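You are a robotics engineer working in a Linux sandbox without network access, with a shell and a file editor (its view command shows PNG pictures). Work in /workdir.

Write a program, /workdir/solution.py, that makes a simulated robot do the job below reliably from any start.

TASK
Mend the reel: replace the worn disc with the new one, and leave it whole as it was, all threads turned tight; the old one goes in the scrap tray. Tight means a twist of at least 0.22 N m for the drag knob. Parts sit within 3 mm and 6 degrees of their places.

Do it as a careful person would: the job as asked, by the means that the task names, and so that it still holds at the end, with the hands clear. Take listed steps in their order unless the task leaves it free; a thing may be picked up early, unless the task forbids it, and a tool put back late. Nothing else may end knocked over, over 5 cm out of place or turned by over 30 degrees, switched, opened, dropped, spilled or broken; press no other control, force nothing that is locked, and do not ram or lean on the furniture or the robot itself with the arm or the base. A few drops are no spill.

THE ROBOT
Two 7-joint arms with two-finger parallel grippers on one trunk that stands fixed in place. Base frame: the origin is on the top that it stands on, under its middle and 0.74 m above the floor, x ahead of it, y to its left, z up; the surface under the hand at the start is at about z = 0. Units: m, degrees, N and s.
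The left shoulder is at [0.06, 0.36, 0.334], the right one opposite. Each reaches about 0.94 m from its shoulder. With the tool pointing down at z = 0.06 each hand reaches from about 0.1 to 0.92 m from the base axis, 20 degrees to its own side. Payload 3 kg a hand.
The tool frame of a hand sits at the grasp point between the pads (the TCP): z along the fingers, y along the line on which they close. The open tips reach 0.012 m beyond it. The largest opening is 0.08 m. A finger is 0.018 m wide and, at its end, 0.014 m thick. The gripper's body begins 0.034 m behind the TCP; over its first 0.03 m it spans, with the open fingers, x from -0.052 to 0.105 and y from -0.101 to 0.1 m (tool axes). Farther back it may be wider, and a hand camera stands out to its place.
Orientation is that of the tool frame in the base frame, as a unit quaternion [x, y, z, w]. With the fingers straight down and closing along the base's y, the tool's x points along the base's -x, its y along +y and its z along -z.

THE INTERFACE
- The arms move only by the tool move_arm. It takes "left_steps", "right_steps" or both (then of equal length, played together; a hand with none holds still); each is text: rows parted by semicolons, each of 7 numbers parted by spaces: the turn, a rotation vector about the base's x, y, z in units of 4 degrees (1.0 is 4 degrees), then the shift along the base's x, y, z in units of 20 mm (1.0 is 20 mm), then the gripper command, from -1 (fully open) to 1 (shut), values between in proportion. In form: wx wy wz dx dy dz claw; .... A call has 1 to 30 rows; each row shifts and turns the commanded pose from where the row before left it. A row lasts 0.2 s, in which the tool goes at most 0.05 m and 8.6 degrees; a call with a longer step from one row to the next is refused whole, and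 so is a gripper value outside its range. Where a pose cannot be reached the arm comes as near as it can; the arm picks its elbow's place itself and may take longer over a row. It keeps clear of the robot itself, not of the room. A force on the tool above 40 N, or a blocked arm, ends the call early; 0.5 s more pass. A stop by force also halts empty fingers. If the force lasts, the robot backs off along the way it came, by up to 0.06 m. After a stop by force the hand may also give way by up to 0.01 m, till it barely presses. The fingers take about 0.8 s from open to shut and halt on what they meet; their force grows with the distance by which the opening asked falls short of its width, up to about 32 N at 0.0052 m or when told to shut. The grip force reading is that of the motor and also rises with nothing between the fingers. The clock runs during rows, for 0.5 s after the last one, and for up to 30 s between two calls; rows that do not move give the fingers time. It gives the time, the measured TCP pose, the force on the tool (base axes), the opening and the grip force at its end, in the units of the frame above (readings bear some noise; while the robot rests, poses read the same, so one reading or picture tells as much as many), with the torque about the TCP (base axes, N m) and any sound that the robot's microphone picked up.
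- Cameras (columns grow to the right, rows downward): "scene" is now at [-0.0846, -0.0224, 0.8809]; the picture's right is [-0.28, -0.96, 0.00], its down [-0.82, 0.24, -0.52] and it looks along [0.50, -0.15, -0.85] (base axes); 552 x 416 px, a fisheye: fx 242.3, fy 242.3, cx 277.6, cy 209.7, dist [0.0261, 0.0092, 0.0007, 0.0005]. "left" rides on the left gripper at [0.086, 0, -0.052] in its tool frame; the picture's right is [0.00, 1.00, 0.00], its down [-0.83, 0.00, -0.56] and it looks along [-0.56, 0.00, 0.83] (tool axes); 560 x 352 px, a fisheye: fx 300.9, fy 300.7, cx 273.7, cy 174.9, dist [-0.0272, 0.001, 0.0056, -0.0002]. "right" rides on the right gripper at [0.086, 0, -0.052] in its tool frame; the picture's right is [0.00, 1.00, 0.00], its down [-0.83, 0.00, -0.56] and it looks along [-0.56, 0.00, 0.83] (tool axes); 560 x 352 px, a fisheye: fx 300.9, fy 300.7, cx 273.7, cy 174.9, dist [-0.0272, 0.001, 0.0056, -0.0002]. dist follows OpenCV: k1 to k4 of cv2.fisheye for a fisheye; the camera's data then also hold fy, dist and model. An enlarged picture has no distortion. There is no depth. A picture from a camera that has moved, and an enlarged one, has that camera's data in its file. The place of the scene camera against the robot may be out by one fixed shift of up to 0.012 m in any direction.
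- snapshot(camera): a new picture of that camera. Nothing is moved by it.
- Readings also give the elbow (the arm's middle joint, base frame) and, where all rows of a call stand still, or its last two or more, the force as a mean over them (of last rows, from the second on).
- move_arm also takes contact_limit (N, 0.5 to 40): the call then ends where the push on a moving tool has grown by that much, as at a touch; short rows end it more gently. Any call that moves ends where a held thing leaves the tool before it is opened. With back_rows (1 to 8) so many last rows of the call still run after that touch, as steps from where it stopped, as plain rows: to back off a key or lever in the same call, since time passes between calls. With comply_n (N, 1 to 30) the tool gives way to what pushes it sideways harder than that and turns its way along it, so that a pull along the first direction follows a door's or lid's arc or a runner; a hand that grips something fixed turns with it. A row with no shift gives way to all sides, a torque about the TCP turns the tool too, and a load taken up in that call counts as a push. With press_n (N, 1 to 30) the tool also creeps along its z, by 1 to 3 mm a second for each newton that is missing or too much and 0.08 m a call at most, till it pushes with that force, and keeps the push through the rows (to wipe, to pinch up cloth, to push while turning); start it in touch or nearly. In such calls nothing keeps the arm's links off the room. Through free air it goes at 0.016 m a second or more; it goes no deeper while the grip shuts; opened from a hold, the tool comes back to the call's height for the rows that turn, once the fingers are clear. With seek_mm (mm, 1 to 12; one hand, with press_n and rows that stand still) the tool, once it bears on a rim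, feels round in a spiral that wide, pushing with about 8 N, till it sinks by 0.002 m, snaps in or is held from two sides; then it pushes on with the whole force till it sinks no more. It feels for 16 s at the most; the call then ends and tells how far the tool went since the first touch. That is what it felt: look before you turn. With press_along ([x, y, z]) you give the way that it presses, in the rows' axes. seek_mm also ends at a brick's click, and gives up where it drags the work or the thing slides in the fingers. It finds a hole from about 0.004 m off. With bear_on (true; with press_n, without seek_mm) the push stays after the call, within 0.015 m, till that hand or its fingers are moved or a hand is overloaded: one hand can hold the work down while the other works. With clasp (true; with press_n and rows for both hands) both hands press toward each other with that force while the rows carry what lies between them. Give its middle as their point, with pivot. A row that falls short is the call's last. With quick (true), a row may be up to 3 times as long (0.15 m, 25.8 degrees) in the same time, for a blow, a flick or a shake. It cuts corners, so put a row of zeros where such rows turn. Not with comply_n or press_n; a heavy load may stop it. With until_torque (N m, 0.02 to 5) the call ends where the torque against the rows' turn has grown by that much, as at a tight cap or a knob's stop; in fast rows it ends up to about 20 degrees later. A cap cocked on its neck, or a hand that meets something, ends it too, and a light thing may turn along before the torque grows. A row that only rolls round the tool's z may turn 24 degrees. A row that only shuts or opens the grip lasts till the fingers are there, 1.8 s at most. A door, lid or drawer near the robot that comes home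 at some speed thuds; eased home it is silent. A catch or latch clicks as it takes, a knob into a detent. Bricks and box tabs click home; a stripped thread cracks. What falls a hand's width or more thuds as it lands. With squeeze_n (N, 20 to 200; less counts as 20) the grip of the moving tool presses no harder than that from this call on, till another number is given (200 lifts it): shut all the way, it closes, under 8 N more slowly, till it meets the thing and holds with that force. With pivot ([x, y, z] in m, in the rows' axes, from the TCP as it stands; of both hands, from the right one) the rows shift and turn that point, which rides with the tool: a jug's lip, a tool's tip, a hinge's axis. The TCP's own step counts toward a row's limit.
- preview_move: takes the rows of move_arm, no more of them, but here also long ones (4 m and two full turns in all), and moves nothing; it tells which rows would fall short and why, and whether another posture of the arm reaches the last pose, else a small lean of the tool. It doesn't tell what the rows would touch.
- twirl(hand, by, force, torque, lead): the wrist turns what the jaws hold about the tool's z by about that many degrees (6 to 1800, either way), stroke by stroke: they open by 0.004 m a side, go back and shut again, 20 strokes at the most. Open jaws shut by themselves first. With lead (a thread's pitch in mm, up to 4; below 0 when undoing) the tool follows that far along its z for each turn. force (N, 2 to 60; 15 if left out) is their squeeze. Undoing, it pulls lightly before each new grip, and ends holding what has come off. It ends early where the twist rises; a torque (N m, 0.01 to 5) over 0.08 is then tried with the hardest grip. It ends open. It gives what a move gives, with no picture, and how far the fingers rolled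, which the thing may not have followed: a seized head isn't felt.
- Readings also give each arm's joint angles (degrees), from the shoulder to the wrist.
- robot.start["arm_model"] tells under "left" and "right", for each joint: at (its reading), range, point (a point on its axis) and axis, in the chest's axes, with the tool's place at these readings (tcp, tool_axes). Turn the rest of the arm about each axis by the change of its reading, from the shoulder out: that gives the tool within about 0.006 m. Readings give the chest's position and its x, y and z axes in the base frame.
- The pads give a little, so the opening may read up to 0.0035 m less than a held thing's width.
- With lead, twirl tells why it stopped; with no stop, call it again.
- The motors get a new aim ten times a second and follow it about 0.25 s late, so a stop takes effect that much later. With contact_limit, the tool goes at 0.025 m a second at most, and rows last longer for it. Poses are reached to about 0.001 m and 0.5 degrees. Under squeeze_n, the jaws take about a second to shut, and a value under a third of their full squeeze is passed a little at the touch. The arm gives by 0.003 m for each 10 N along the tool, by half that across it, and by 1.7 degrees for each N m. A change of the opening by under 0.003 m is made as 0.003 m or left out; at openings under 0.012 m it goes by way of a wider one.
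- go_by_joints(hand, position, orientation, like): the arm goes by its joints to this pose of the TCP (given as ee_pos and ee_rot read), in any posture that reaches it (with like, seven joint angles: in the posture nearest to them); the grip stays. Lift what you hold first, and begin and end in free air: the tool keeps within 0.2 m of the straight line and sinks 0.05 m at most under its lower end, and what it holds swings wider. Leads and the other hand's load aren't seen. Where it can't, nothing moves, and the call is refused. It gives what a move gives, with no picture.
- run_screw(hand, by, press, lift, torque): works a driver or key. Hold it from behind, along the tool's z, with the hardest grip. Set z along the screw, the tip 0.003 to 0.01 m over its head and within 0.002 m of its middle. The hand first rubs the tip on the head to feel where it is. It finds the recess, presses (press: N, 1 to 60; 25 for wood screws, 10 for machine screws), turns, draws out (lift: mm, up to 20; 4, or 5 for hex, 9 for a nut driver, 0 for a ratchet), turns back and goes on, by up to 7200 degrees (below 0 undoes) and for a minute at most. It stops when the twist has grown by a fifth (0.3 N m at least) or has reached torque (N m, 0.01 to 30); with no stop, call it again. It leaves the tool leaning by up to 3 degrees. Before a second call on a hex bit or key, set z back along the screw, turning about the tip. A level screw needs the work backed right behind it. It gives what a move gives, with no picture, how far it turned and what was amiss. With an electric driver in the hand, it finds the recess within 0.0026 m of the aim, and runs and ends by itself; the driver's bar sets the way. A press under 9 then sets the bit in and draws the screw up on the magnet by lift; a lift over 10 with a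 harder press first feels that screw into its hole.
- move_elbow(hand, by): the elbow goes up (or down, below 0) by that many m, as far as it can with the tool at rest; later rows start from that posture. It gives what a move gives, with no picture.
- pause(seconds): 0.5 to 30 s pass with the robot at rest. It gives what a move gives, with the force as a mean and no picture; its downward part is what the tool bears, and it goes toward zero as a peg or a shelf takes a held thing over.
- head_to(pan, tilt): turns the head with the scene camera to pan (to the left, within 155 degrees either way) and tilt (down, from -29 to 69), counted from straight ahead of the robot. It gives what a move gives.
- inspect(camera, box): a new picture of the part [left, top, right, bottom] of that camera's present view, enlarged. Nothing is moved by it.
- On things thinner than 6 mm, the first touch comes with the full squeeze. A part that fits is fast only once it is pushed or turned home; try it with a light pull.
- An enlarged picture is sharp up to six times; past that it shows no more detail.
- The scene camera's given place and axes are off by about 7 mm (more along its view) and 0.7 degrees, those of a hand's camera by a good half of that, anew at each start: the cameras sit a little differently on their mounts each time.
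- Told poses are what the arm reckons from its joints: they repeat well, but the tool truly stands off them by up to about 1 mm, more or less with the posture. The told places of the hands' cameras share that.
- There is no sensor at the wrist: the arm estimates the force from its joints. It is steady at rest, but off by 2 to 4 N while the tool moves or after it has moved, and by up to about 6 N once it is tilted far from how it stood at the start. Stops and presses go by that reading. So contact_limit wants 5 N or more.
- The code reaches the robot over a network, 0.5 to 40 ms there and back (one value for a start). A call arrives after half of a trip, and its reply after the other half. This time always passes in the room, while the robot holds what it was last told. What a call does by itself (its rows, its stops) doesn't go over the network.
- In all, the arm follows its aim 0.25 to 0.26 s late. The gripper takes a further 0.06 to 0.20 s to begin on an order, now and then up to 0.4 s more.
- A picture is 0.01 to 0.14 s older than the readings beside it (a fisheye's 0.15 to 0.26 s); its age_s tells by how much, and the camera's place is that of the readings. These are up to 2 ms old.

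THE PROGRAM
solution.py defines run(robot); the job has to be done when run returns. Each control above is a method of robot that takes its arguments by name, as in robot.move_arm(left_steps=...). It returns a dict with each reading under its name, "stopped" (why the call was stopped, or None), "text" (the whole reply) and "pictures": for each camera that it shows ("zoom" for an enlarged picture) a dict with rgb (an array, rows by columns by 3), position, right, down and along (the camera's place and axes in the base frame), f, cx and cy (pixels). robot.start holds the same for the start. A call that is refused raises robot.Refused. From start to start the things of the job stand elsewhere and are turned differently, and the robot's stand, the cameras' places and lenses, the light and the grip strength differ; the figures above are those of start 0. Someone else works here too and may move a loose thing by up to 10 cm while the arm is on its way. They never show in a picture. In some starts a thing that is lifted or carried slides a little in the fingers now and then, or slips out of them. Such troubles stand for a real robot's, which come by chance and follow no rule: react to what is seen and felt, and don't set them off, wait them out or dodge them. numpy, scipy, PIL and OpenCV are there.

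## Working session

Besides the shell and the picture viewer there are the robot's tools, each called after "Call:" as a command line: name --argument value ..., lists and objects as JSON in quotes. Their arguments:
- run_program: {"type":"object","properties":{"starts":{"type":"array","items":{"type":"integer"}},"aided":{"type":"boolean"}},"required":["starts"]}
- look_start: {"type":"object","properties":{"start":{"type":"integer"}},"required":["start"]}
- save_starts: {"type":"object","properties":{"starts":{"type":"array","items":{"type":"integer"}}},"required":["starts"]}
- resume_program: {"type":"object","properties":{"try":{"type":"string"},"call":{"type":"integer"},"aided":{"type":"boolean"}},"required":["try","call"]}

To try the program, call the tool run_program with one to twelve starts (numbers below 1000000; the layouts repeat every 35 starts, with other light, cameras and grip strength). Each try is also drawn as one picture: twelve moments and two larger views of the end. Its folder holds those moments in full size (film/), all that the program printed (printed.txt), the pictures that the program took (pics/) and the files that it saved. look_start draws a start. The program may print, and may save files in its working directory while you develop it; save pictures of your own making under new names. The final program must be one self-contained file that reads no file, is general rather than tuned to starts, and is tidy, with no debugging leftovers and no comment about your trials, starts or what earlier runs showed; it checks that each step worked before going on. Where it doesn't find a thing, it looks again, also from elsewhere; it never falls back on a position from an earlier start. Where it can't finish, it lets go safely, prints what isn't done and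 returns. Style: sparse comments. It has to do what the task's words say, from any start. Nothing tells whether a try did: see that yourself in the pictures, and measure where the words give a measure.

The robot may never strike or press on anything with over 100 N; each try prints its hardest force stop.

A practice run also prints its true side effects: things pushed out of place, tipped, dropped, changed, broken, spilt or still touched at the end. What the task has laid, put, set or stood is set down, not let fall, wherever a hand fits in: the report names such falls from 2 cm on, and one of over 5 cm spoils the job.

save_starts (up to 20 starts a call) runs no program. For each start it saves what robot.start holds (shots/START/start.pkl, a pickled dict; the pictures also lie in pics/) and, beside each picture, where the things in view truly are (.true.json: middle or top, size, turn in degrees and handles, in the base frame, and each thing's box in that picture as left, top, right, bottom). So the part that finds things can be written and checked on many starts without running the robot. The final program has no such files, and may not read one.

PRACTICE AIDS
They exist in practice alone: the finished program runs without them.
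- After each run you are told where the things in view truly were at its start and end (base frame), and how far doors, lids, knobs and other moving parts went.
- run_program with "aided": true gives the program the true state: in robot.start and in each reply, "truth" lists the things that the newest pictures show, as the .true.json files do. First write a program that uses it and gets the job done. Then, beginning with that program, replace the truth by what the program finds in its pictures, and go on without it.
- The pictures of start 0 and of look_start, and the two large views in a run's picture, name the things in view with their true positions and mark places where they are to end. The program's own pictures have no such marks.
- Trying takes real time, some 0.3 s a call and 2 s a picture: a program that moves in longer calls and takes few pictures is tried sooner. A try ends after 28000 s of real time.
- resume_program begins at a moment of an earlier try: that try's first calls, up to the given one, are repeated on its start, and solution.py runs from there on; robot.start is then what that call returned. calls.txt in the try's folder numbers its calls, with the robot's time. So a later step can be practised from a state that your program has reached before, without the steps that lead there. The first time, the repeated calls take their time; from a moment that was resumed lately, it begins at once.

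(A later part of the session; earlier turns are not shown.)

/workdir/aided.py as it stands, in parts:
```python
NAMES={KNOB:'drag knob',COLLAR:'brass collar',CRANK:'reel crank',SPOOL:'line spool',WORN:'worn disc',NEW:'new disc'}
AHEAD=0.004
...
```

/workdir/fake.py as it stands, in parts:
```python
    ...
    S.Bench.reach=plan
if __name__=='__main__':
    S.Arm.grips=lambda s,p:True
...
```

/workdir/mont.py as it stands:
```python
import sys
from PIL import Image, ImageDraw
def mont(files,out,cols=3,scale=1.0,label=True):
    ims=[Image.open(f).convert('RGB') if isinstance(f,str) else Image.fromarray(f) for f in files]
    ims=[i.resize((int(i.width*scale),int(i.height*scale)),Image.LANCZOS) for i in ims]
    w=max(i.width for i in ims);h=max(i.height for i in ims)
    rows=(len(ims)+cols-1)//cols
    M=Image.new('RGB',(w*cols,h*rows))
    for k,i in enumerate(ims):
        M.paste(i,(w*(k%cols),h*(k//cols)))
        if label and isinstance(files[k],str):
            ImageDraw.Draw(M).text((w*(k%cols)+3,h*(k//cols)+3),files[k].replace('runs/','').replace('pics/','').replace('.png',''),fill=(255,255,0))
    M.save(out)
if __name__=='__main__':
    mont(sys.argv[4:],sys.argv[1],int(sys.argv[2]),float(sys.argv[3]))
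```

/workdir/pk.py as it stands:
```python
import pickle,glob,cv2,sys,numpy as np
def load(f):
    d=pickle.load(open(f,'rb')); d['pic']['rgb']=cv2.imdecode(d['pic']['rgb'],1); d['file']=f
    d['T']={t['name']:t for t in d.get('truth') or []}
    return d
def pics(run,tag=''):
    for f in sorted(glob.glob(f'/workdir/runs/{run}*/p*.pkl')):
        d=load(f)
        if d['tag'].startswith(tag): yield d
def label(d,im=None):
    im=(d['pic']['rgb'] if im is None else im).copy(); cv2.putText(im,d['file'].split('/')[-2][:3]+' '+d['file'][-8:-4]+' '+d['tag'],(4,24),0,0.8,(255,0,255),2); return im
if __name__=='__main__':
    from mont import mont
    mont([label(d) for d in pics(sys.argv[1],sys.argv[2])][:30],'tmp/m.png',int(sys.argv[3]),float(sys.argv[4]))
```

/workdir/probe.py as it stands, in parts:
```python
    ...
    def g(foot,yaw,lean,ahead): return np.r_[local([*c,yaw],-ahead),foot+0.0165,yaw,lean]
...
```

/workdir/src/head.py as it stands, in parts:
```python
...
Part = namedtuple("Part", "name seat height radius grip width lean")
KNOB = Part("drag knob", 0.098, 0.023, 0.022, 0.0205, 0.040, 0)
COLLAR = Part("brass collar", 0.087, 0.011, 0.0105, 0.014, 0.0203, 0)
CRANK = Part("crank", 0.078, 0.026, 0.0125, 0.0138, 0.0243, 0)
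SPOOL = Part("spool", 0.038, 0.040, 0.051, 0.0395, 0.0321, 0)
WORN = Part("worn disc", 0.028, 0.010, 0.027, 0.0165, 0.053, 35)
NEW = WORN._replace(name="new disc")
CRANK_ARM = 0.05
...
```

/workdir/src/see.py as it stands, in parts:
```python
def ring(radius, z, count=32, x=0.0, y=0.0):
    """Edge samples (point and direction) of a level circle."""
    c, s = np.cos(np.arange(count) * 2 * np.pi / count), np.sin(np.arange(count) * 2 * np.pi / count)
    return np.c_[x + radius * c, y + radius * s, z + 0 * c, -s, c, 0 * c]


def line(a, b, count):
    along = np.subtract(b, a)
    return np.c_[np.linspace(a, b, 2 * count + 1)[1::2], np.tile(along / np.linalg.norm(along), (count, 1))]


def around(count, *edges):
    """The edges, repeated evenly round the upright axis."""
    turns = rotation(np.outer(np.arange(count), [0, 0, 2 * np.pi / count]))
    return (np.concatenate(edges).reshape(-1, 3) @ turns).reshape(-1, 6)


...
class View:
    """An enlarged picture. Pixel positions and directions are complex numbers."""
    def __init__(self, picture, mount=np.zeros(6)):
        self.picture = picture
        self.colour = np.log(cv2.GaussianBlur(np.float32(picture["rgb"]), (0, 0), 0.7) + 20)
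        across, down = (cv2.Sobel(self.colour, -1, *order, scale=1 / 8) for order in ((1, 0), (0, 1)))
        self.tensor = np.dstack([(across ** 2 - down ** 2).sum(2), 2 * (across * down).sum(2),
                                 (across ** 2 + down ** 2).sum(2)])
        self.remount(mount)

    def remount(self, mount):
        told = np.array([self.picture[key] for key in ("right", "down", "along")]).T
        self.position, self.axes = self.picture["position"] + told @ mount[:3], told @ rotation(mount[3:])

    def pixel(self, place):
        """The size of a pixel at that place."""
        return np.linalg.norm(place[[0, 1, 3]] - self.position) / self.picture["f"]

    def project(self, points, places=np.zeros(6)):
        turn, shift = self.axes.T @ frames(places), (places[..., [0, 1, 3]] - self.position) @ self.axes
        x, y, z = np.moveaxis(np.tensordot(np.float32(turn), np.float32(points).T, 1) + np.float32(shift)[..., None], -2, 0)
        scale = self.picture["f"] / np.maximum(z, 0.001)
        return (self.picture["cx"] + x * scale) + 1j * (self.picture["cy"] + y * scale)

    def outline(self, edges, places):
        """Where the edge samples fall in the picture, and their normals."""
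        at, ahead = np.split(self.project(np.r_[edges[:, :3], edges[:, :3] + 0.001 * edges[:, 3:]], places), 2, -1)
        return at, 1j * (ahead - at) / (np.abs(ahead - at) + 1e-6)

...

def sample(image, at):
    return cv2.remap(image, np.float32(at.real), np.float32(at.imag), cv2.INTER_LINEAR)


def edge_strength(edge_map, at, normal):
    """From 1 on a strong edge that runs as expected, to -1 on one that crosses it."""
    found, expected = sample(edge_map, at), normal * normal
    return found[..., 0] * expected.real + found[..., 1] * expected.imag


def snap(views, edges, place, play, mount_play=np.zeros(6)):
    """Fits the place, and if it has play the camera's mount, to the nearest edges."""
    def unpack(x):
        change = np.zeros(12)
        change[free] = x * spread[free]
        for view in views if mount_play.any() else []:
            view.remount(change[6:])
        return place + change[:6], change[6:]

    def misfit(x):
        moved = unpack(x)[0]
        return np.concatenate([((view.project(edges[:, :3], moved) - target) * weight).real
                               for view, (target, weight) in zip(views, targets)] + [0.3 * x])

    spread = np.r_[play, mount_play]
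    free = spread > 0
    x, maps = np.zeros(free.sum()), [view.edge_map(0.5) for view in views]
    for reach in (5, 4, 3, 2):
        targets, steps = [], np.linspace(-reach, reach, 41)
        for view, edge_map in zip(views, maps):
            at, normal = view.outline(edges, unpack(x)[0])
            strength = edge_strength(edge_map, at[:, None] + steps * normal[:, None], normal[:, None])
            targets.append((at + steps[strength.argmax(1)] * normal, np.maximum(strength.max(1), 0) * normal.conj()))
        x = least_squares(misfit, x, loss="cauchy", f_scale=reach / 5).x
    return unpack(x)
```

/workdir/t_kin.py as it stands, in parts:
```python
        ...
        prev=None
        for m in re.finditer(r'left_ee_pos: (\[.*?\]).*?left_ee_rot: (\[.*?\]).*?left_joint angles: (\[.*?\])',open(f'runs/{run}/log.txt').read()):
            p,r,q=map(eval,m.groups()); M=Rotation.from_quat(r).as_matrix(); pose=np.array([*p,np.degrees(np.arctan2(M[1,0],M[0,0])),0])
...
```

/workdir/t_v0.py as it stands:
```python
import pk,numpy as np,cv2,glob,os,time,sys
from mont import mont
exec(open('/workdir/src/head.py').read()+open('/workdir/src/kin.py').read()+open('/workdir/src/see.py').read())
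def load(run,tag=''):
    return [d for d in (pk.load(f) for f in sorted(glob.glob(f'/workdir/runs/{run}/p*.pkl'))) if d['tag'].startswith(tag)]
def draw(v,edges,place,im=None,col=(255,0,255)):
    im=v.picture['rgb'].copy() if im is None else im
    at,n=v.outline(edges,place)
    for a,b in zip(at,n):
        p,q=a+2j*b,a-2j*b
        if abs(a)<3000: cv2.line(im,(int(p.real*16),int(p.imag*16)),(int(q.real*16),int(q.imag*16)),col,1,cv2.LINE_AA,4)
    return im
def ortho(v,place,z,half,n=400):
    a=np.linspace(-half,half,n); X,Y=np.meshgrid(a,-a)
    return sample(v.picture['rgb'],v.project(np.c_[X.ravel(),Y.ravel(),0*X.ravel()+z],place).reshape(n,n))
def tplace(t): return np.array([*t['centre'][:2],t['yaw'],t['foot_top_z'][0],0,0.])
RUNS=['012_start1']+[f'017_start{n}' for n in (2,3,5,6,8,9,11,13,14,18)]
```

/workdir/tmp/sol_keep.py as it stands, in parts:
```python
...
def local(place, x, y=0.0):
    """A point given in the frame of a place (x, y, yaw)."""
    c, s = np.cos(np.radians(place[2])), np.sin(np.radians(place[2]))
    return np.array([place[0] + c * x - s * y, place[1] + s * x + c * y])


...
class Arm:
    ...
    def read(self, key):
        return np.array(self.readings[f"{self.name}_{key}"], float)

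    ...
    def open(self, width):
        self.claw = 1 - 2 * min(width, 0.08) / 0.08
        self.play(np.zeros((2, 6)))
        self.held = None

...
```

View /workdir/tmp/m.png

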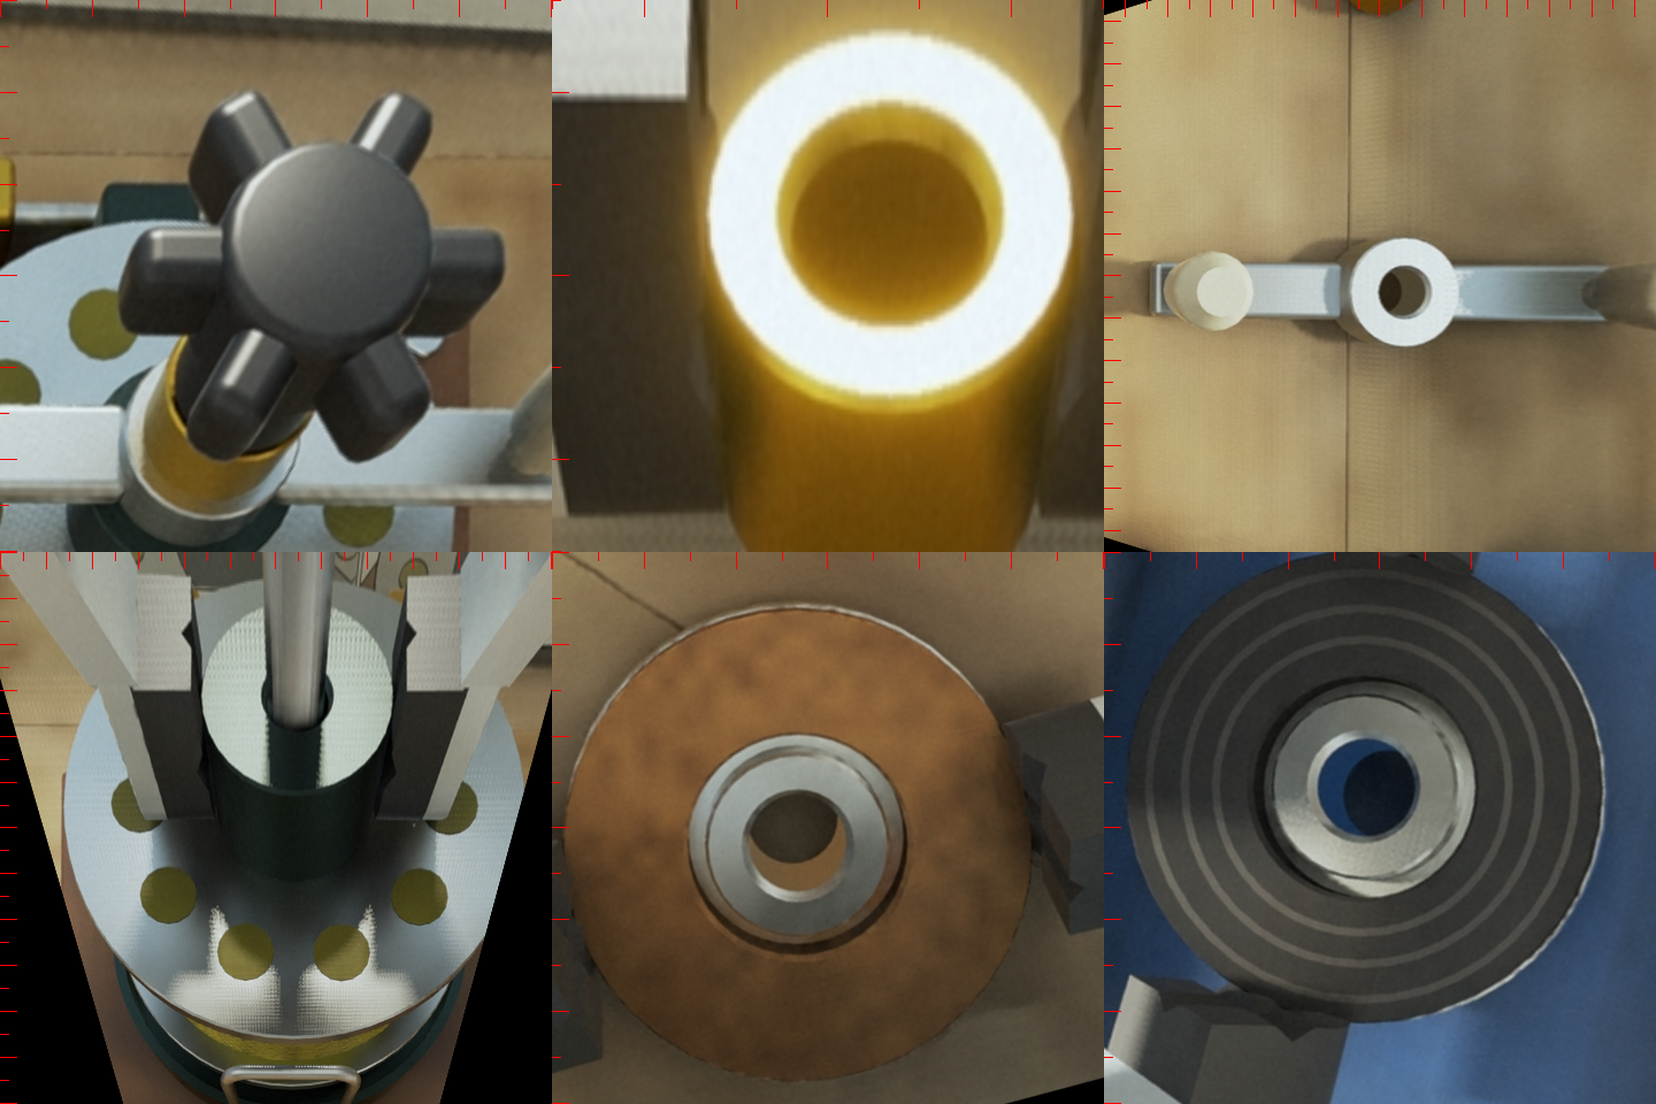

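```bash
cd /workdir && cat >> src/see.py <<'E'


def likeness(views, edges, places, blur):
    """How well the edges, set at each of the places, are matched in the views; blur is in metres."""
    total = 0
    for view in views:
        edge_map = view.edge_map(max(blur / view.pixel(places.mean(0)), 0.6))
        total += np.concatenate([edge_strength(edge_map, *view.outline(edges, some)).mean(1)
                                 for some in np.array_split(places, len(places) // 4000 + 1)])
    return total / len(views)


def climb(views, edges, places, step, random):
    """The best match near the given places, which lie a step (x, y, yaw, z, tilt, tilt) apart."""
    step = np.array(step, float)
    scores, seeds = likeness(views, edges, places, step[0] / 2), []
    while len(seeds) < 32 and scores.max() > -1:
        seeds.append(places[scores.argmax()])
        scores[(np.abs(places - seeds[-1]) <= 1.5 * step + 1e-6).all(1)] = -1
    seeds = np.array(seeds)
    for size in np.geomspace(0.6, min(0.3 * views[0].pixel(seeds[0]) / step[0], 0.2), 14):
        trials = seeds[:, None] + size * step * random.normal(size=(len(seeds), 60, 6)) * (np.arange(60) > 0)[:, None]
        scores = likeness(views, edges, trials.reshape(-1, 6), 0.7 * size * step[0]).reshape(-1, 60)
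        order = np.argsort(-scores.max(1))[:max(len(seeds) * 4 // 5, 4)]
        seeds = trials[order, scores.argmax(1)[order]]
    return seeds[0], scores.max()


def lattice(place, reach, step):
    """Places on a grid round the given one."""
    axes = [p + s * np.arange(-round(r / s), round(r / s) + 1) if r else [p] for p, r, s in zip(place, reach, step)]
    return np.stack(np.meshgrid(*axes), -1).reshape(-1, 6)
E
cat > t_cal.py <<'E'
exec(open('t_v0.py').read())
import pickle
rng=np.random.default_rng(0)
def spool(R=0.034,r=0.006,z=0.026,rim=0.0505,zr=0.026): return np.r_[around(10,ring(r,z,12,R)),ring(rim,zr,60)]
SP=spool(); out={}; ims=[]
for run in RUNS+['016_start0','016_start4','016_start7','016_start17']:
    D=load(run,'calib'); t0=time.time()
    if len(D)<3: continue
    V=[View(d['pic']) for d in D]; T=tplace(D[0]['T']['line spool']); g=T+[*rng.normal(0,0.004,2),rng.normal(0,2),0,0,0]
    step=[0.003,0.003,5,0.003,0,0]
    F=[climb([v],SP,lattice(g,[0.02,0.02,0,0,0,0],step),step,rng) for v in V]
    targets=[v.project(SP[:,:3],f[0]) for v,f in zip(V,F)]
    def res(x):
        p=g+[*x[:3],0,0,0]; r=[]
        for v,t in zip(V,targets): v.remount(x[3:]); r.append(v.project(SP[::6,:3],p)-t[::6])
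        r=np.concatenate(r); return np.r_[r.real,r.imag,x[3:]/np.repeat([0.003,0.006],3)]
    x=least_squares(res,np.zeros(9),x_scale=[.001,.001,1]+[.001]*6,diff_step=None,jac=lambda x:np.array([(res(x+e)-res(x-e))/2/e.max() for e in np.diag([1e-4,1e-4,.1]+[1e-4]*6)]).T).x
    print(run,[round(f[1],2) for f in F],np.round((g[:2]+x[:2]-T[:2])*1000,1),round(g[2]+x[2]-T[2],1),np.round(x[3:]*1000,1),round(np.std(res(x)),2),round(time.time()-t0,1))
    out[run]=(x[3:],g+[*x[:3],0,0,0])
    if run[-2:] in('13','t9'): ims+=[draw(v,SP,out[run][1]) for v in V]
pickle.dump(out,open('tmp/mounts.pkl','wb')); mont(ims,'tmp/m.png',3,1)
E
python3 t_cal.py 2>&1 | sed 's/np.float32//g'
```

```text
012_start1 [(0.56), (0.55), (0.68)] [-0.7  0.7] 0.1 [-0.5  2.4 -3.   2.  -0.6 -0.4] 0.49 0.6
017_start2 [(0.59), (0.55), (0.65)] [ 0.1 -0.5] 0.1 [ 2.8  2.6 -0.5 -1.   0.2 -0.9] 0.35 0.6
017_start3 [(0.56), (0.52), (0.66)] [ 0.  -0.9] -0.4 [ 0.5 -1.3  3.7 -2.6 -1.2 -1.3] 0.35 0.6
017_start5 [(0.64), (0.54), (0.56)] [ 0.7 -0. ] -0.3 [-1.1 -0.7  3.4 -3.4  1.7  2.1] 0.57 0.5
017_start6 [(0.57), (0.57), (0.67)] [0.3 0.3] 0.4 [ 2.6  0.3  3.8  2.9 -7.4 -7.1] 0.58 0.5
017_start8 [(0.59), (0.5), (0.67)] [-0.6  0.5] -0.3 [-1.8 -3.   1.   4.5  0.7  1.5] 0.27 0.5
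017_start9 [(0.59), (0.56), (0.69)] [ 0.4 -0.5] -0.2 [ 2.7 -4.3 -2.6 -3.3  2.7  0.4] 0.5 0.6
017_start11 [(0.62), (0.52), (0.59)] [-0.5 -0.7] -0.3 [ 0.3  3.9 -6.6  2.5 -0.8 -0.6] 0.39 0.6
017_start13 [(0.6), (0.5), (0.64)] [-0.9 -0.4] -0.6 [-3.9  0.4 -1.5  7.4  2.4  4.1] 0.41 0.5
017_start14 [(0.59), (0.53), (0.69)] [-0.2  0.4] -0.5 [ -1.5  -3.  -10.1   2.7  -1.5  -0.3] 0.5 0.5
017_start18 [(0.59), (0.55), (0.69)] [-1.1 -0. ] 0.4 [ 2.1 -0.1 -3.4  2.   2.5  0.6] 0.23 0.5
016_start0 [(0.58), (0.52), (0.67)] [-0.5  0.4] 0.2 [ 3.3 -4.   4.3  2.6 -1.8 -2.3] 0.54 0.5
016_start4 [(0.54), (0.55), (0.64)] [-1.4  0.4] 0.3 [ 1.9  5.8 -1.8  0.7 -2.2 -2.5] 0.63 0.5
016_start7 [(0.58), (0.56), (0.69)] [-0.3 -0.6] -0.1 [ 1.4 -0.5  3.7  4.9  2.9  1.2] 0.35 0.6
016_start17 [(0.62), (0.58), (0.58)] [-0.6  1.2] 0.0 [-7.7  6.1 -1.8  5.6 -1.6  1.5] 0.46 0.6
```

View /workdir/tmp/m.png

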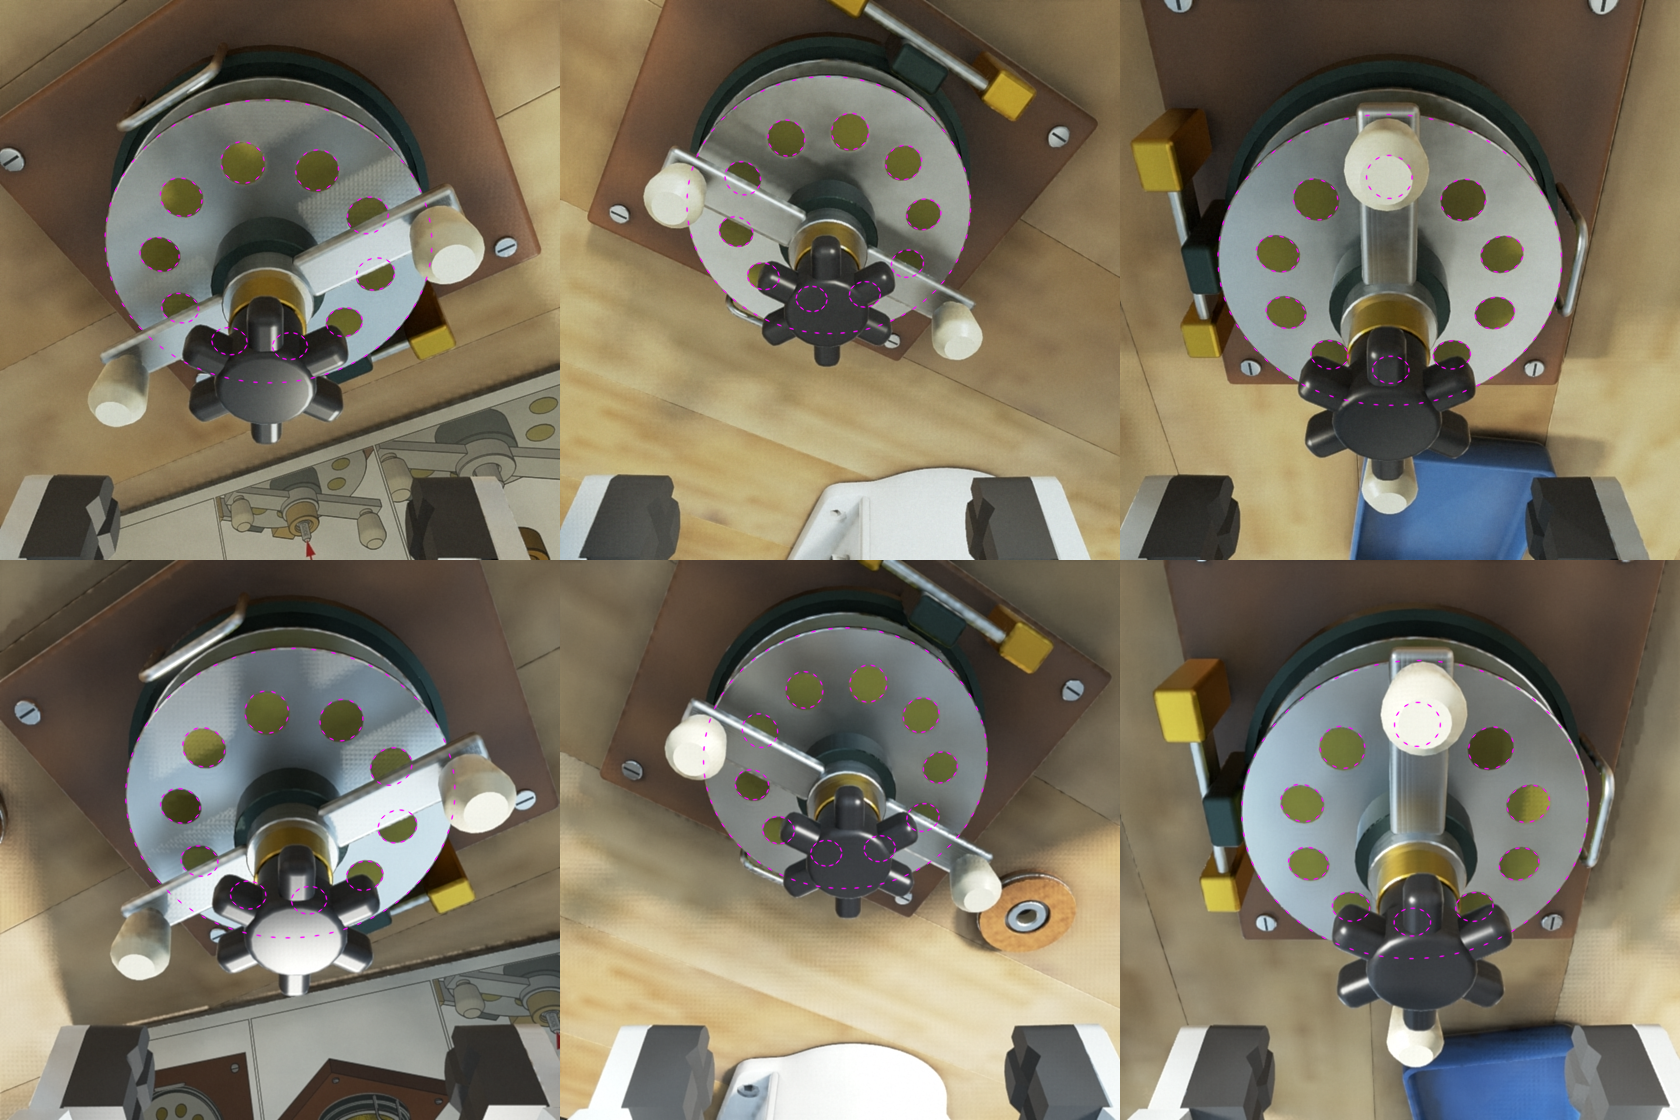

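```bash
cd /workdir && cat > t_rz.py <<'E'
exec(open('t_v0.py').read())
import pickle
M=pickle.load(open('tmp/mounts.pkl','rb'))
ALL={r:load(r) for r in RUNS}
for run in RUNS:
    P=np.array([eval(l[9:]) for l in open(f'runs/{run}/log.txt') if l.startswith('>> pivot')]); T=tplace([d for d in ALL[run] if d['tag']=='calib'][0]['T']['line spool'])
    print(run[9:],np.round((M[run][1][:2]-T[:2])*1000,1),np.median(P,0).round(1),end=' | ')
print()
ims=[]
for name,tags,rmax,zmax in (('drag knob',('calib','table drag'),.024,.026),('brass collar',('stack brass','table brass'),.013,.014),('reel crank',('stack crank','table crank'),.015,.014),('line spool',('stack spool','table spool'),.054,.043),('worn disc',('stack worn',),.06,.014),('new disc',('stack new',),.03,.014)):
    rs,zs=np.arange(0.002,rmax,0.0002),np.arange(-0.002,zmax,0.0002); acc=np.zeros((len(zs),len(rs))); n=0
    for run in RUNS:
        seen=set()
        for d in ALL[run]:
            if d['tag'].startswith(tags) and name in d['T'] and (d['tag'] not in seen or d['tag']=='calib'):
                seen.add(d['tag']); v=View(d['pic'],M[run][0]); p=tplace(d['T'][name])
                p[:2]=d['last']['left_ee_pos'][:2] if d['tag'].startswith('table') else M[run][1][:2]
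                E=np.concatenate([ring(r,0,36) for r in rs]); pl=p+np.outer(zs,[0,0,0,1,0,0])
                acc+=edge_strength(v.edge_map(0.6),*v.outline(E,pl)).reshape(len(zs),len(rs),-1).mean(2); n+=1
    acc/=n; pk_=np.argwhere((acc==ndimage.maximum_filter(acc,5))&(acc>0.2))
    print(name,n,[(round(float(rs[j]*1000),1),round(float(zs[i]*1000),1),round(float(acc[i,j]),2)) for i,j in sorted(pk_.tolist(),key=lambda a:-acc[a[0],a[1]])[:9]])
E
python3 t_rz.py
```

```text
1 [-0.7  0.7] [-0.   0.3] | 2 [ 0.1 -0.5] [-0.2 -0.1] | 3 [ 0.  -0.9] [-0.1 -0. ] | 5 [ 0.7 -0. ] [0.3 0.5] | 6 [0.3 0.3] [-0.2 -0.1] | 8 [-0.6  0.5] [-0.  -0.3] | 9 [ 0.4 -0.5] [0.1 0.1] | 11 [-0.5 -0.7] [-0.4 -0.2] | 13 [-0.9 -0.4] [-0.8  0.1] | 14 [-0.2  0.4] [-0.4 -0.1] | 18 [-1.1 -0. ] [-0.2 -0. ] | 
drag knob 44 [(10.6, 22.2, 0.57), (10.0, -0.8, 0.27), (9.4, -1.4, 0.27), (9.4, -2.0, 0.27)]
brass collar 20 [(10.2, 10.2, 0.63), (5.8, 10.2, 0.59), (7.8, 13.6, 0.41), (8.4, 7.4, 0.38), (12.8, 0.6, 0.36), (10.8, 1.6, 0.33), (12.8, 5.2, 0.27), (10.4, 5.4, 0.22), (9.0, -2.0, 0.22)]
reel crank 18 [(5.6, 8.2, 0.6), (12.8, 8.6, 0.52), (9.6, 3.4, 0.3), (12.6, 0.8, 0.23)]
line spool 15 [(50.8, 25.2, 0.77), (16.8, 39.0, 0.63), (6.0, 39.0, 0.48), (16.8, 25.6, 0.38), (52.0, 9.6, 0.35), (51.8, 7.8, 0.34), (50.4, -2.0, 0.3), (20.0, 34.2, 0.29), (51.2, 2.4, 0.29)]
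worn disc 6 [(54.2, 1.6, 0.82), (54.4, 1.0, 0.82), (54.6, -2.0, 0.81), (24.2, 6.8, 0.75), (20.2, 6.6, 0.68), (26.8, -2.0, 0.66), (12.6, 3.2, 0.65), (57.4, 1.8, 0.65), (52.4, 13.8, 0.62)]
new disc 5 [(27.6, 3.6, 0.79), (12.6, 4.2, 0.59), (6.2, 4.4, 0.46)]
```

```bash
cd /workdir && python3 - <<'E'
s=open('src/see.py').read()
a=s.index('def snap('); b=s.index('def likeness')
s=s[:a]+'''def fit_mount(sightings, place):
    """The camera's error on its mount, and the place of a thing, from views of it that were matched one by one."""
    def outlines(x):
        for view, _, _ in sightings:
            view.remount(x[3:] / 1000)
        moved = place + [x[0] / 1000, x[1] / 1000, x[2], 0, 0, 0]
        return moved, [view.outline(edges, moved) for view, edges, _ in sightings]

    def misfit(x):
        return np.concatenate([((at - target) * weight).real for (at, _), (target, weight) in zip(outlines(x)[1], found)])

    x, seen = np.zeros(9), [view.outline(edges, own) for view, edges, own in sightings]
    for spread in (100, 2, 1, 0.5, 0.5):
        found = [view.nearest_edges(*outline) for (view, _, _), outline in zip(sightings, seen)]
        weight = 1 / np.hypot(1, misfit(x) / spread)
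        slopes = np.array([misfit(x + change) - misfit(x) for change in np.eye(9)]) * weight
        x -= np.linalg.solve(slopes @ slopes.T + 0.1 * np.eye(9), slopes @ (misfit(x) * weight) + 0.1 * x)
        moved, seen = outlines(x)
    fit_mount.res = np.median(np.abs(misfit(x)))
    return x[3:] / 1000, moved


'''+s[b:]
s=s.replace('''

def sample(''','''
    def nearest_edges(self, at, normal):
        """The strongest edge close to each sample, and its normal scaled by that strength."""
        steps = np.linspace(-3, 3, 49)
        strength = edge_strength(self.edge_map(0.6), at[:, None] + steps * normal[:, None], normal[:, None])
        return at + steps[strength.argmax(1)] * normal, np.maximum(strength.max(1), 0) * normal.conj()


def sample(''')
open('src/see.py','w').write(s)
E
cat > t_cal.py <<'E'
exec(open('t_v0.py').read())
import pickle
rng=np.random.default_rng(0)
def spool(R=0.034,r=0.006,z=0.0267,rim=0.0508,zr=0.026): return np.r_[around(10,ring(r,z,16,R)),ring(rim,zr,60)]
SP=spool(); out={}; ims=[]; DATA={}
for run in RUNS+['016_start0','016_start4','016_start7','016_start17']:
    D=load(run,'calib'); t0=time.time()
    V=[View(d['pic']) for d in D]; T=tplace(D[0]['T']['line spool']); g=T+[*rng.normal(0,0.004,2),rng.normal(0,2),0,0,0]
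    u=np.round(local([0,0,-T[2]-90],*T[:2]),2); TT=local([0,0,T[2]+90],*u)
    P=np.array([eval(l[9:]) for l in open(f'runs/{run}/log.txt') if l.startswith('>> pivot')] or [[0,0]])
    step=[0.003,0.003,5,0.003,0,0]
    F=[climb([v],SP,lattice(g,[0.02,0.02,0,0,0,0],step),step,rng) for v in V]
    m,p=fit_mount([(v,SP,f[0]) for v,f in zip(V,F)],g)
    print(run,np.round((p[:2]-TT)*1000,1),(np.median(P,0)+(T[:2]-TT)*1000).round(1),round(p[2]-T[2],1),np.round(m*1000,1),round(fit_mount.res,2),round(time.time()-t0,1))
    out[run]=(m,p); DATA[run]=(V,F,g,TT)
pickle.dump(out,open('tmp/mounts.pkl','wb'))
for k in (0.98,0.99,1,1.01,1.02):
    r=[];ms=[];e=[]
    for V,F,g,TT in DATA.values():
        S_=spool(.034*k,.006*k,rim=.0508*k); FF=[f[0].copy() for f in F]
        for f,v in zip(FF,V): c=f[[0,1,3]]+[0,0,.0267]; f[[0,1,3]]+=(k-1)*(c-v.picture['position']); v.remount(np.zeros(6))
        m,p=fit_mount([(v,S_,f) for v,f in zip(V,FF)],g); r.append(fit_mount.res); ms.append(m); e.append(p[:2]-TT)
    print(k,np.mean(r).round(4),np.round(np.mean(ms,0)*1000,1),np.round(np.std(ms,0)*1000,1),np.round(np.mean(e,0)*1000,2),np.round(np.std(e,0)*1000,2))
E
python3 t_cal.py 2>&1 | sed 's/np.float32//g'
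```

```text
012_start1 [-0.6  0.8] [-0.   0.3] -0.1 [-0.9  3.  -3.9  3.9  1.5  0.9] 0.26 0.7
017_start2 [ 0.1 -0.2] [-0.1  0.1] 0.0 [ 2.8  3.  -1.6 -0.4  0.4 -0. ] 0.3 0.8
017_start3 [ 0.1 -0.9] [-0.1 -0. ] 0.0 [ 0.2 -1.4  2.5 -4.7 -0.5 -0.6] 0.31 0.8
017_start5 [ 0.4 -0.6] [0. 0.] -0.1 [-0.9 -1.1  2.5 -7.   0.8  0.9] 0.35 0.7
017_start6 [0.3 0.3] [-0.2 -0.1] 0.1 [ 2.3  0.3  2.8  1.5 -5.9 -4.3] 0.34 0.7
017_start8 [-0.5  0.8] [-0. -0.] -0.0 [-2.  -3.1  0.2  2.   1.3  0.9] 0.24 0.7
017_start9 [ 0.4 -0.5] [0.1 0.1] -0.4 [ 2.5 -3.6 -3.7 -1.1  3.5  2.1] 0.24 0.7
017_start11 [-0.7 -0.4] [-0.6  0.1] -0.2 [ 0.4  4.2 -7.5  2.  -1.4 -1.2] 0.32 0.7
017_start13 [-0.9 -0.3] [-0.8  0.1] -0.2 [-3.9  0.4 -2.3  5.8  1.9  1.8] 0.34 0.7
017_start14 [-0.1  0.7] [-0.4  0.2] -0.2 [ -1.6  -2.7 -11.1   2.2  -1.2  -0.6] 0.27 0.7
017_start18 [-1.1 -0.1] [-0.2 -0. ] 0.2 [ 1.9 -0.3 -4.6 -1.4  3.5  2. ] 0.32 0.7
016_start0 [-0.5  0.5] [0. 0.] -0.1 [ 3.1 -3.2  3.4  5.8 -0.9 -0.8] 0.32 0.7
016_start4 [-1.3  0.4] [0. 0.] 0.1 [ 1.6  6.  -2.3  0.4 -0.9 -0.6] 0.31 0.7
016_start7 [-0.4 -0.5] [0. 0.] -0.4 [ 2.  -0.4  2.7  3.6  0.6  0.1] 0.24 0.7
016_start17 [-0.9  0.8] [-0.3 -0.4] 0.3 [-7.2  6.6 -2.6  6.5 -3.9 -1.8] 0.33 0.7
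0.98 0.3228 [-0.   0.8  1.7  4.4  0.1  0.1] [2.7 3.1 4.  3.7 2.2 1.4] [-0.4   0.01] [0.53 0.55]
0.99 0.306 [-0.   0.7 -0.   2.8  0.1  0.1] [2.7 3.2 4.  3.7 2.3 1.5] [-0.39  0.03] [0.53 0.55]
1 0.3001 [ 0.   0.5 -1.7  1.3 -0.1 -0.1] [2.8 3.2 4.1 3.7 2.4 1.6] [-0.39  0.05] [0.53 0.55]
1.01 0.3095 [ 0.   0.4 -3.4 -0.3 -0.2 -0.2] [2.8 3.3 4.1 3.7 2.5 1.7] [-0.38  0.08] [0.53 0.55]
1.02 0.3265 [ 0.   0.3 -5.1 -1.7 -0.2 -0.2] [2.8 3.3 4.1 3.6 2.5 1.7] [-0.37  0.1 ] [0.53 0.55]
```

```bash
cd /workdir && cat > t_shape.py <<'E'
exec(open('t_v0.py').read())
import pickle
M=pickle.load(open('tmp/mounts.pkl','rb')); rng=np.random.default_rng(0)
ALL={r:load(r) for r in RUNS}
def data(name,tags,lock=None):
    out=[]
    for run in RUNS:
        seen=set()
        for d in ALL[run]:
            if d['tag'].startswith(tags) and name in d['T'] and (d['tag'] not in seen or d['tag']=='calib'):
                seen.add(d['tag']); v=View(d['pic'],M[run][0]); p=tplace(d['T'][name])
                p[:2]=d['last']['left_ee_pos'][:2] if d['tag'].startswith('table') and 'disc' not in name else M[run][1][:2] if d['tag'].startswith(('stack','calib')) else p[:2]
                if lock is not None: st=[.001,.001,0,0,0,0]; p=climb([v],lock,lattice(p,[.003,.003,0,0,0,0],st),st,rng)[0]
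                v.m=v.edge_map(0.8); v.colour=v.tensor=None; out.append((v,p))
    return out
def scan(D,f,A,B,label):
    acc=np.zeros((len(A),len(B))); E=np.concatenate([f(a/1000,b/1000) for a in A for b in B])
    for v,p in D:
        at,n=v.outline(E,p); acc+=edge_strength(v.m,at.reshape(len(A),-1),n.reshape(len(A),-1)).reshape(len(A),len(B),-1).mean(2)/len(D)
    P=np.argwhere((acc==ndimage.maximum_filter(acc,5))&(acc>0.15))
    print(label,[(round(float(A[i]),1),round(float(B[j]),1),round(float(acc[i,j]),2)) for i,j in sorted(P.tolist(),key=lambda a:-acc[a[0],a[1]])[:6]])
ar=np.arange
if __name__=='__main__':
    D=data('drag knob',('calib','table drag'))
    scan(D,lambda y,z:around(6,*[line((.013,s*y,z),(.02,s*y,z),3) for s in(-1,1)]),ar(1,6,.2),ar(3,24,.3),'lobe side')
    scan(D,lambda x,z:around(6,line((x,-.002,z),(x,.002,z),2)),ar(18,25,.2),ar(3,24,.3),'lobe tip')
    scan(D,lambda x,y:around(6,*[line((x,s*y,.011),(x,s*y,.017),2) for s in(-1,1)]),ar(18,25,.2),ar(0,6,.2),'lobe corner')
    D=data('reel crank',('calib','table crank','stack crank'))
    scan(D,lambda y,z:around(2,*[line((.015,s*y,z),(.04,s*y,z),5) for s in(-1,1)]),ar(4,9,.2),ar(0,10,.2),'crank side')
    for X in (.0495,.05,.0505): scan(D,lambda r,z:around(2,ring(r,z,16,X)),ar(3,10,.2),ar(10,28,.2),f'handle {X}')
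    D=data('new disc',('table new','gripped new','lifted new','stack new'),np.r_[ring(.0122,.01),ring(.0262,.01)])
    scan(D,lambda r,z:ring(r,z),ar(4,29,.15),ar(-1,14,.3),'new')
    D=data('new disc',('calib','stack brass','stack crank'),np.r_[ring(.0122,.01),ring(.0262,.01)])
    D=[(v,p) for v,p in D if likeness.__name__ and edge_strength(v.m,*v.outline(ring(.0122,.01),p[None])).mean()>0.4]
    scan(D,lambda r,z:ring(r,z),ar(4,29,.15),ar(-1,14,.3),f'new oblique {len(D)}')
    D=data('worn disc',('carried worn','gripped worn','lifted worn','stack worn'),np.r_[ring(.0122,.008),ring(.0266,.008),ring(.0056,.01)])
    scan(D,lambda r,z:ring(r,z),ar(4,15,.15),ar(-1,14,.3),'worn')
    scan(D,lambda r,z:ring(r,z),ar(15,29,.15),ar(-1,14,.3),'worn')
E
python3 t_shape.py
```

```text
lobe side [(3.6, 20.1, 0.62), (5.8, 17.7, 0.39), (3.8, 14.7, 0.36), (1.8, 18.0, 0.28)]
lobe tip [(20.8, 20.1, 0.63), (19.0, 21.9, 0.43), (20.2, 13.5, 0.32), (18.8, 3.0, 0.19), (24.8, 8.7, 0.18)]
lobe corner [(20.6, 1.6, 0.22), (20.4, 2.6, 0.22), (21.8, 0.0, 0.18)]
crank side [(6.6, 4.4, 0.57), (6.2, 6.0, 0.56), (8.8, 9.8, 0.27), (8.8, 5.8, 0.24)]
handle 0.0495 [(8.2, 23.0, 0.55), (5.0, 26.8, 0.49), (7.2, 11.6, 0.22)]
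handle 0.05 [(8.2, 22.8, 0.61), (5.0, 26.6, 0.51), (6.6, 10.2, 0.24)]
handle 0.0505 [(8.4, 22.6, 0.58), (5.0, 26.4, 0.42), (6.4, 10.0, 0.22)]
new [(12.4, 9.8, 0.81), (12.3, 8.0, 0.8), (5.7, 8.6, 0.74), (26.7, 9.8, 0.72), (10.2, 9.8, 0.7), (6.4, 10.1, 0.68)]
new oblique 2 [(14.5, 3.5, 0.47), (15.3, 1.7, 0.46), (12.4, 10.1, 0.45), (12.3, 11.0, 0.45), (11.8, 12.5, 0.45), (13.3, 7.7, 0.44)]
worn [(12.1, 8.6, 0.77), (12.4, 10.4, 0.75), (5.7, 9.5, 0.68), (10.2, 10.4, 0.66), (6.3, 10.7, 0.61), (4.8, 5.0, 0.53)]
worn [(24.2, 11.0, 0.71), (20.1, 11.3, 0.7), (19.2, 11.3, 0.69), (23.3, 11.0, 0.69), (15.8, 11.3, 0.69), (16.7, 11.3, 0.69)]
```

```bash
cd /workdir
python3 - <<'E'
exec(open('t_v0.py').read())
ims=[]
for run,tag in (('017_start9','table drag'),('017_start11','table brass'),('017_start13','table drag'),('017_start14','table spool')):
    d=load(run,tag)[0]; ims.append(cv2.resize(d['pic']['rgb'][390:,:],None,fx=2.5,fy=2.5,interpolation=cv2.INTER_CUBIC))
ims.append(np.hstack([cv2.imread(f'shots/{n}/pics/000_{h}.png')[...,::-1] for n,h in ((11,'left'),(3,'right'))]).copy())
mont(ims,'tmp/m.png',1,0.8)
E
```

```text
(no output)
```

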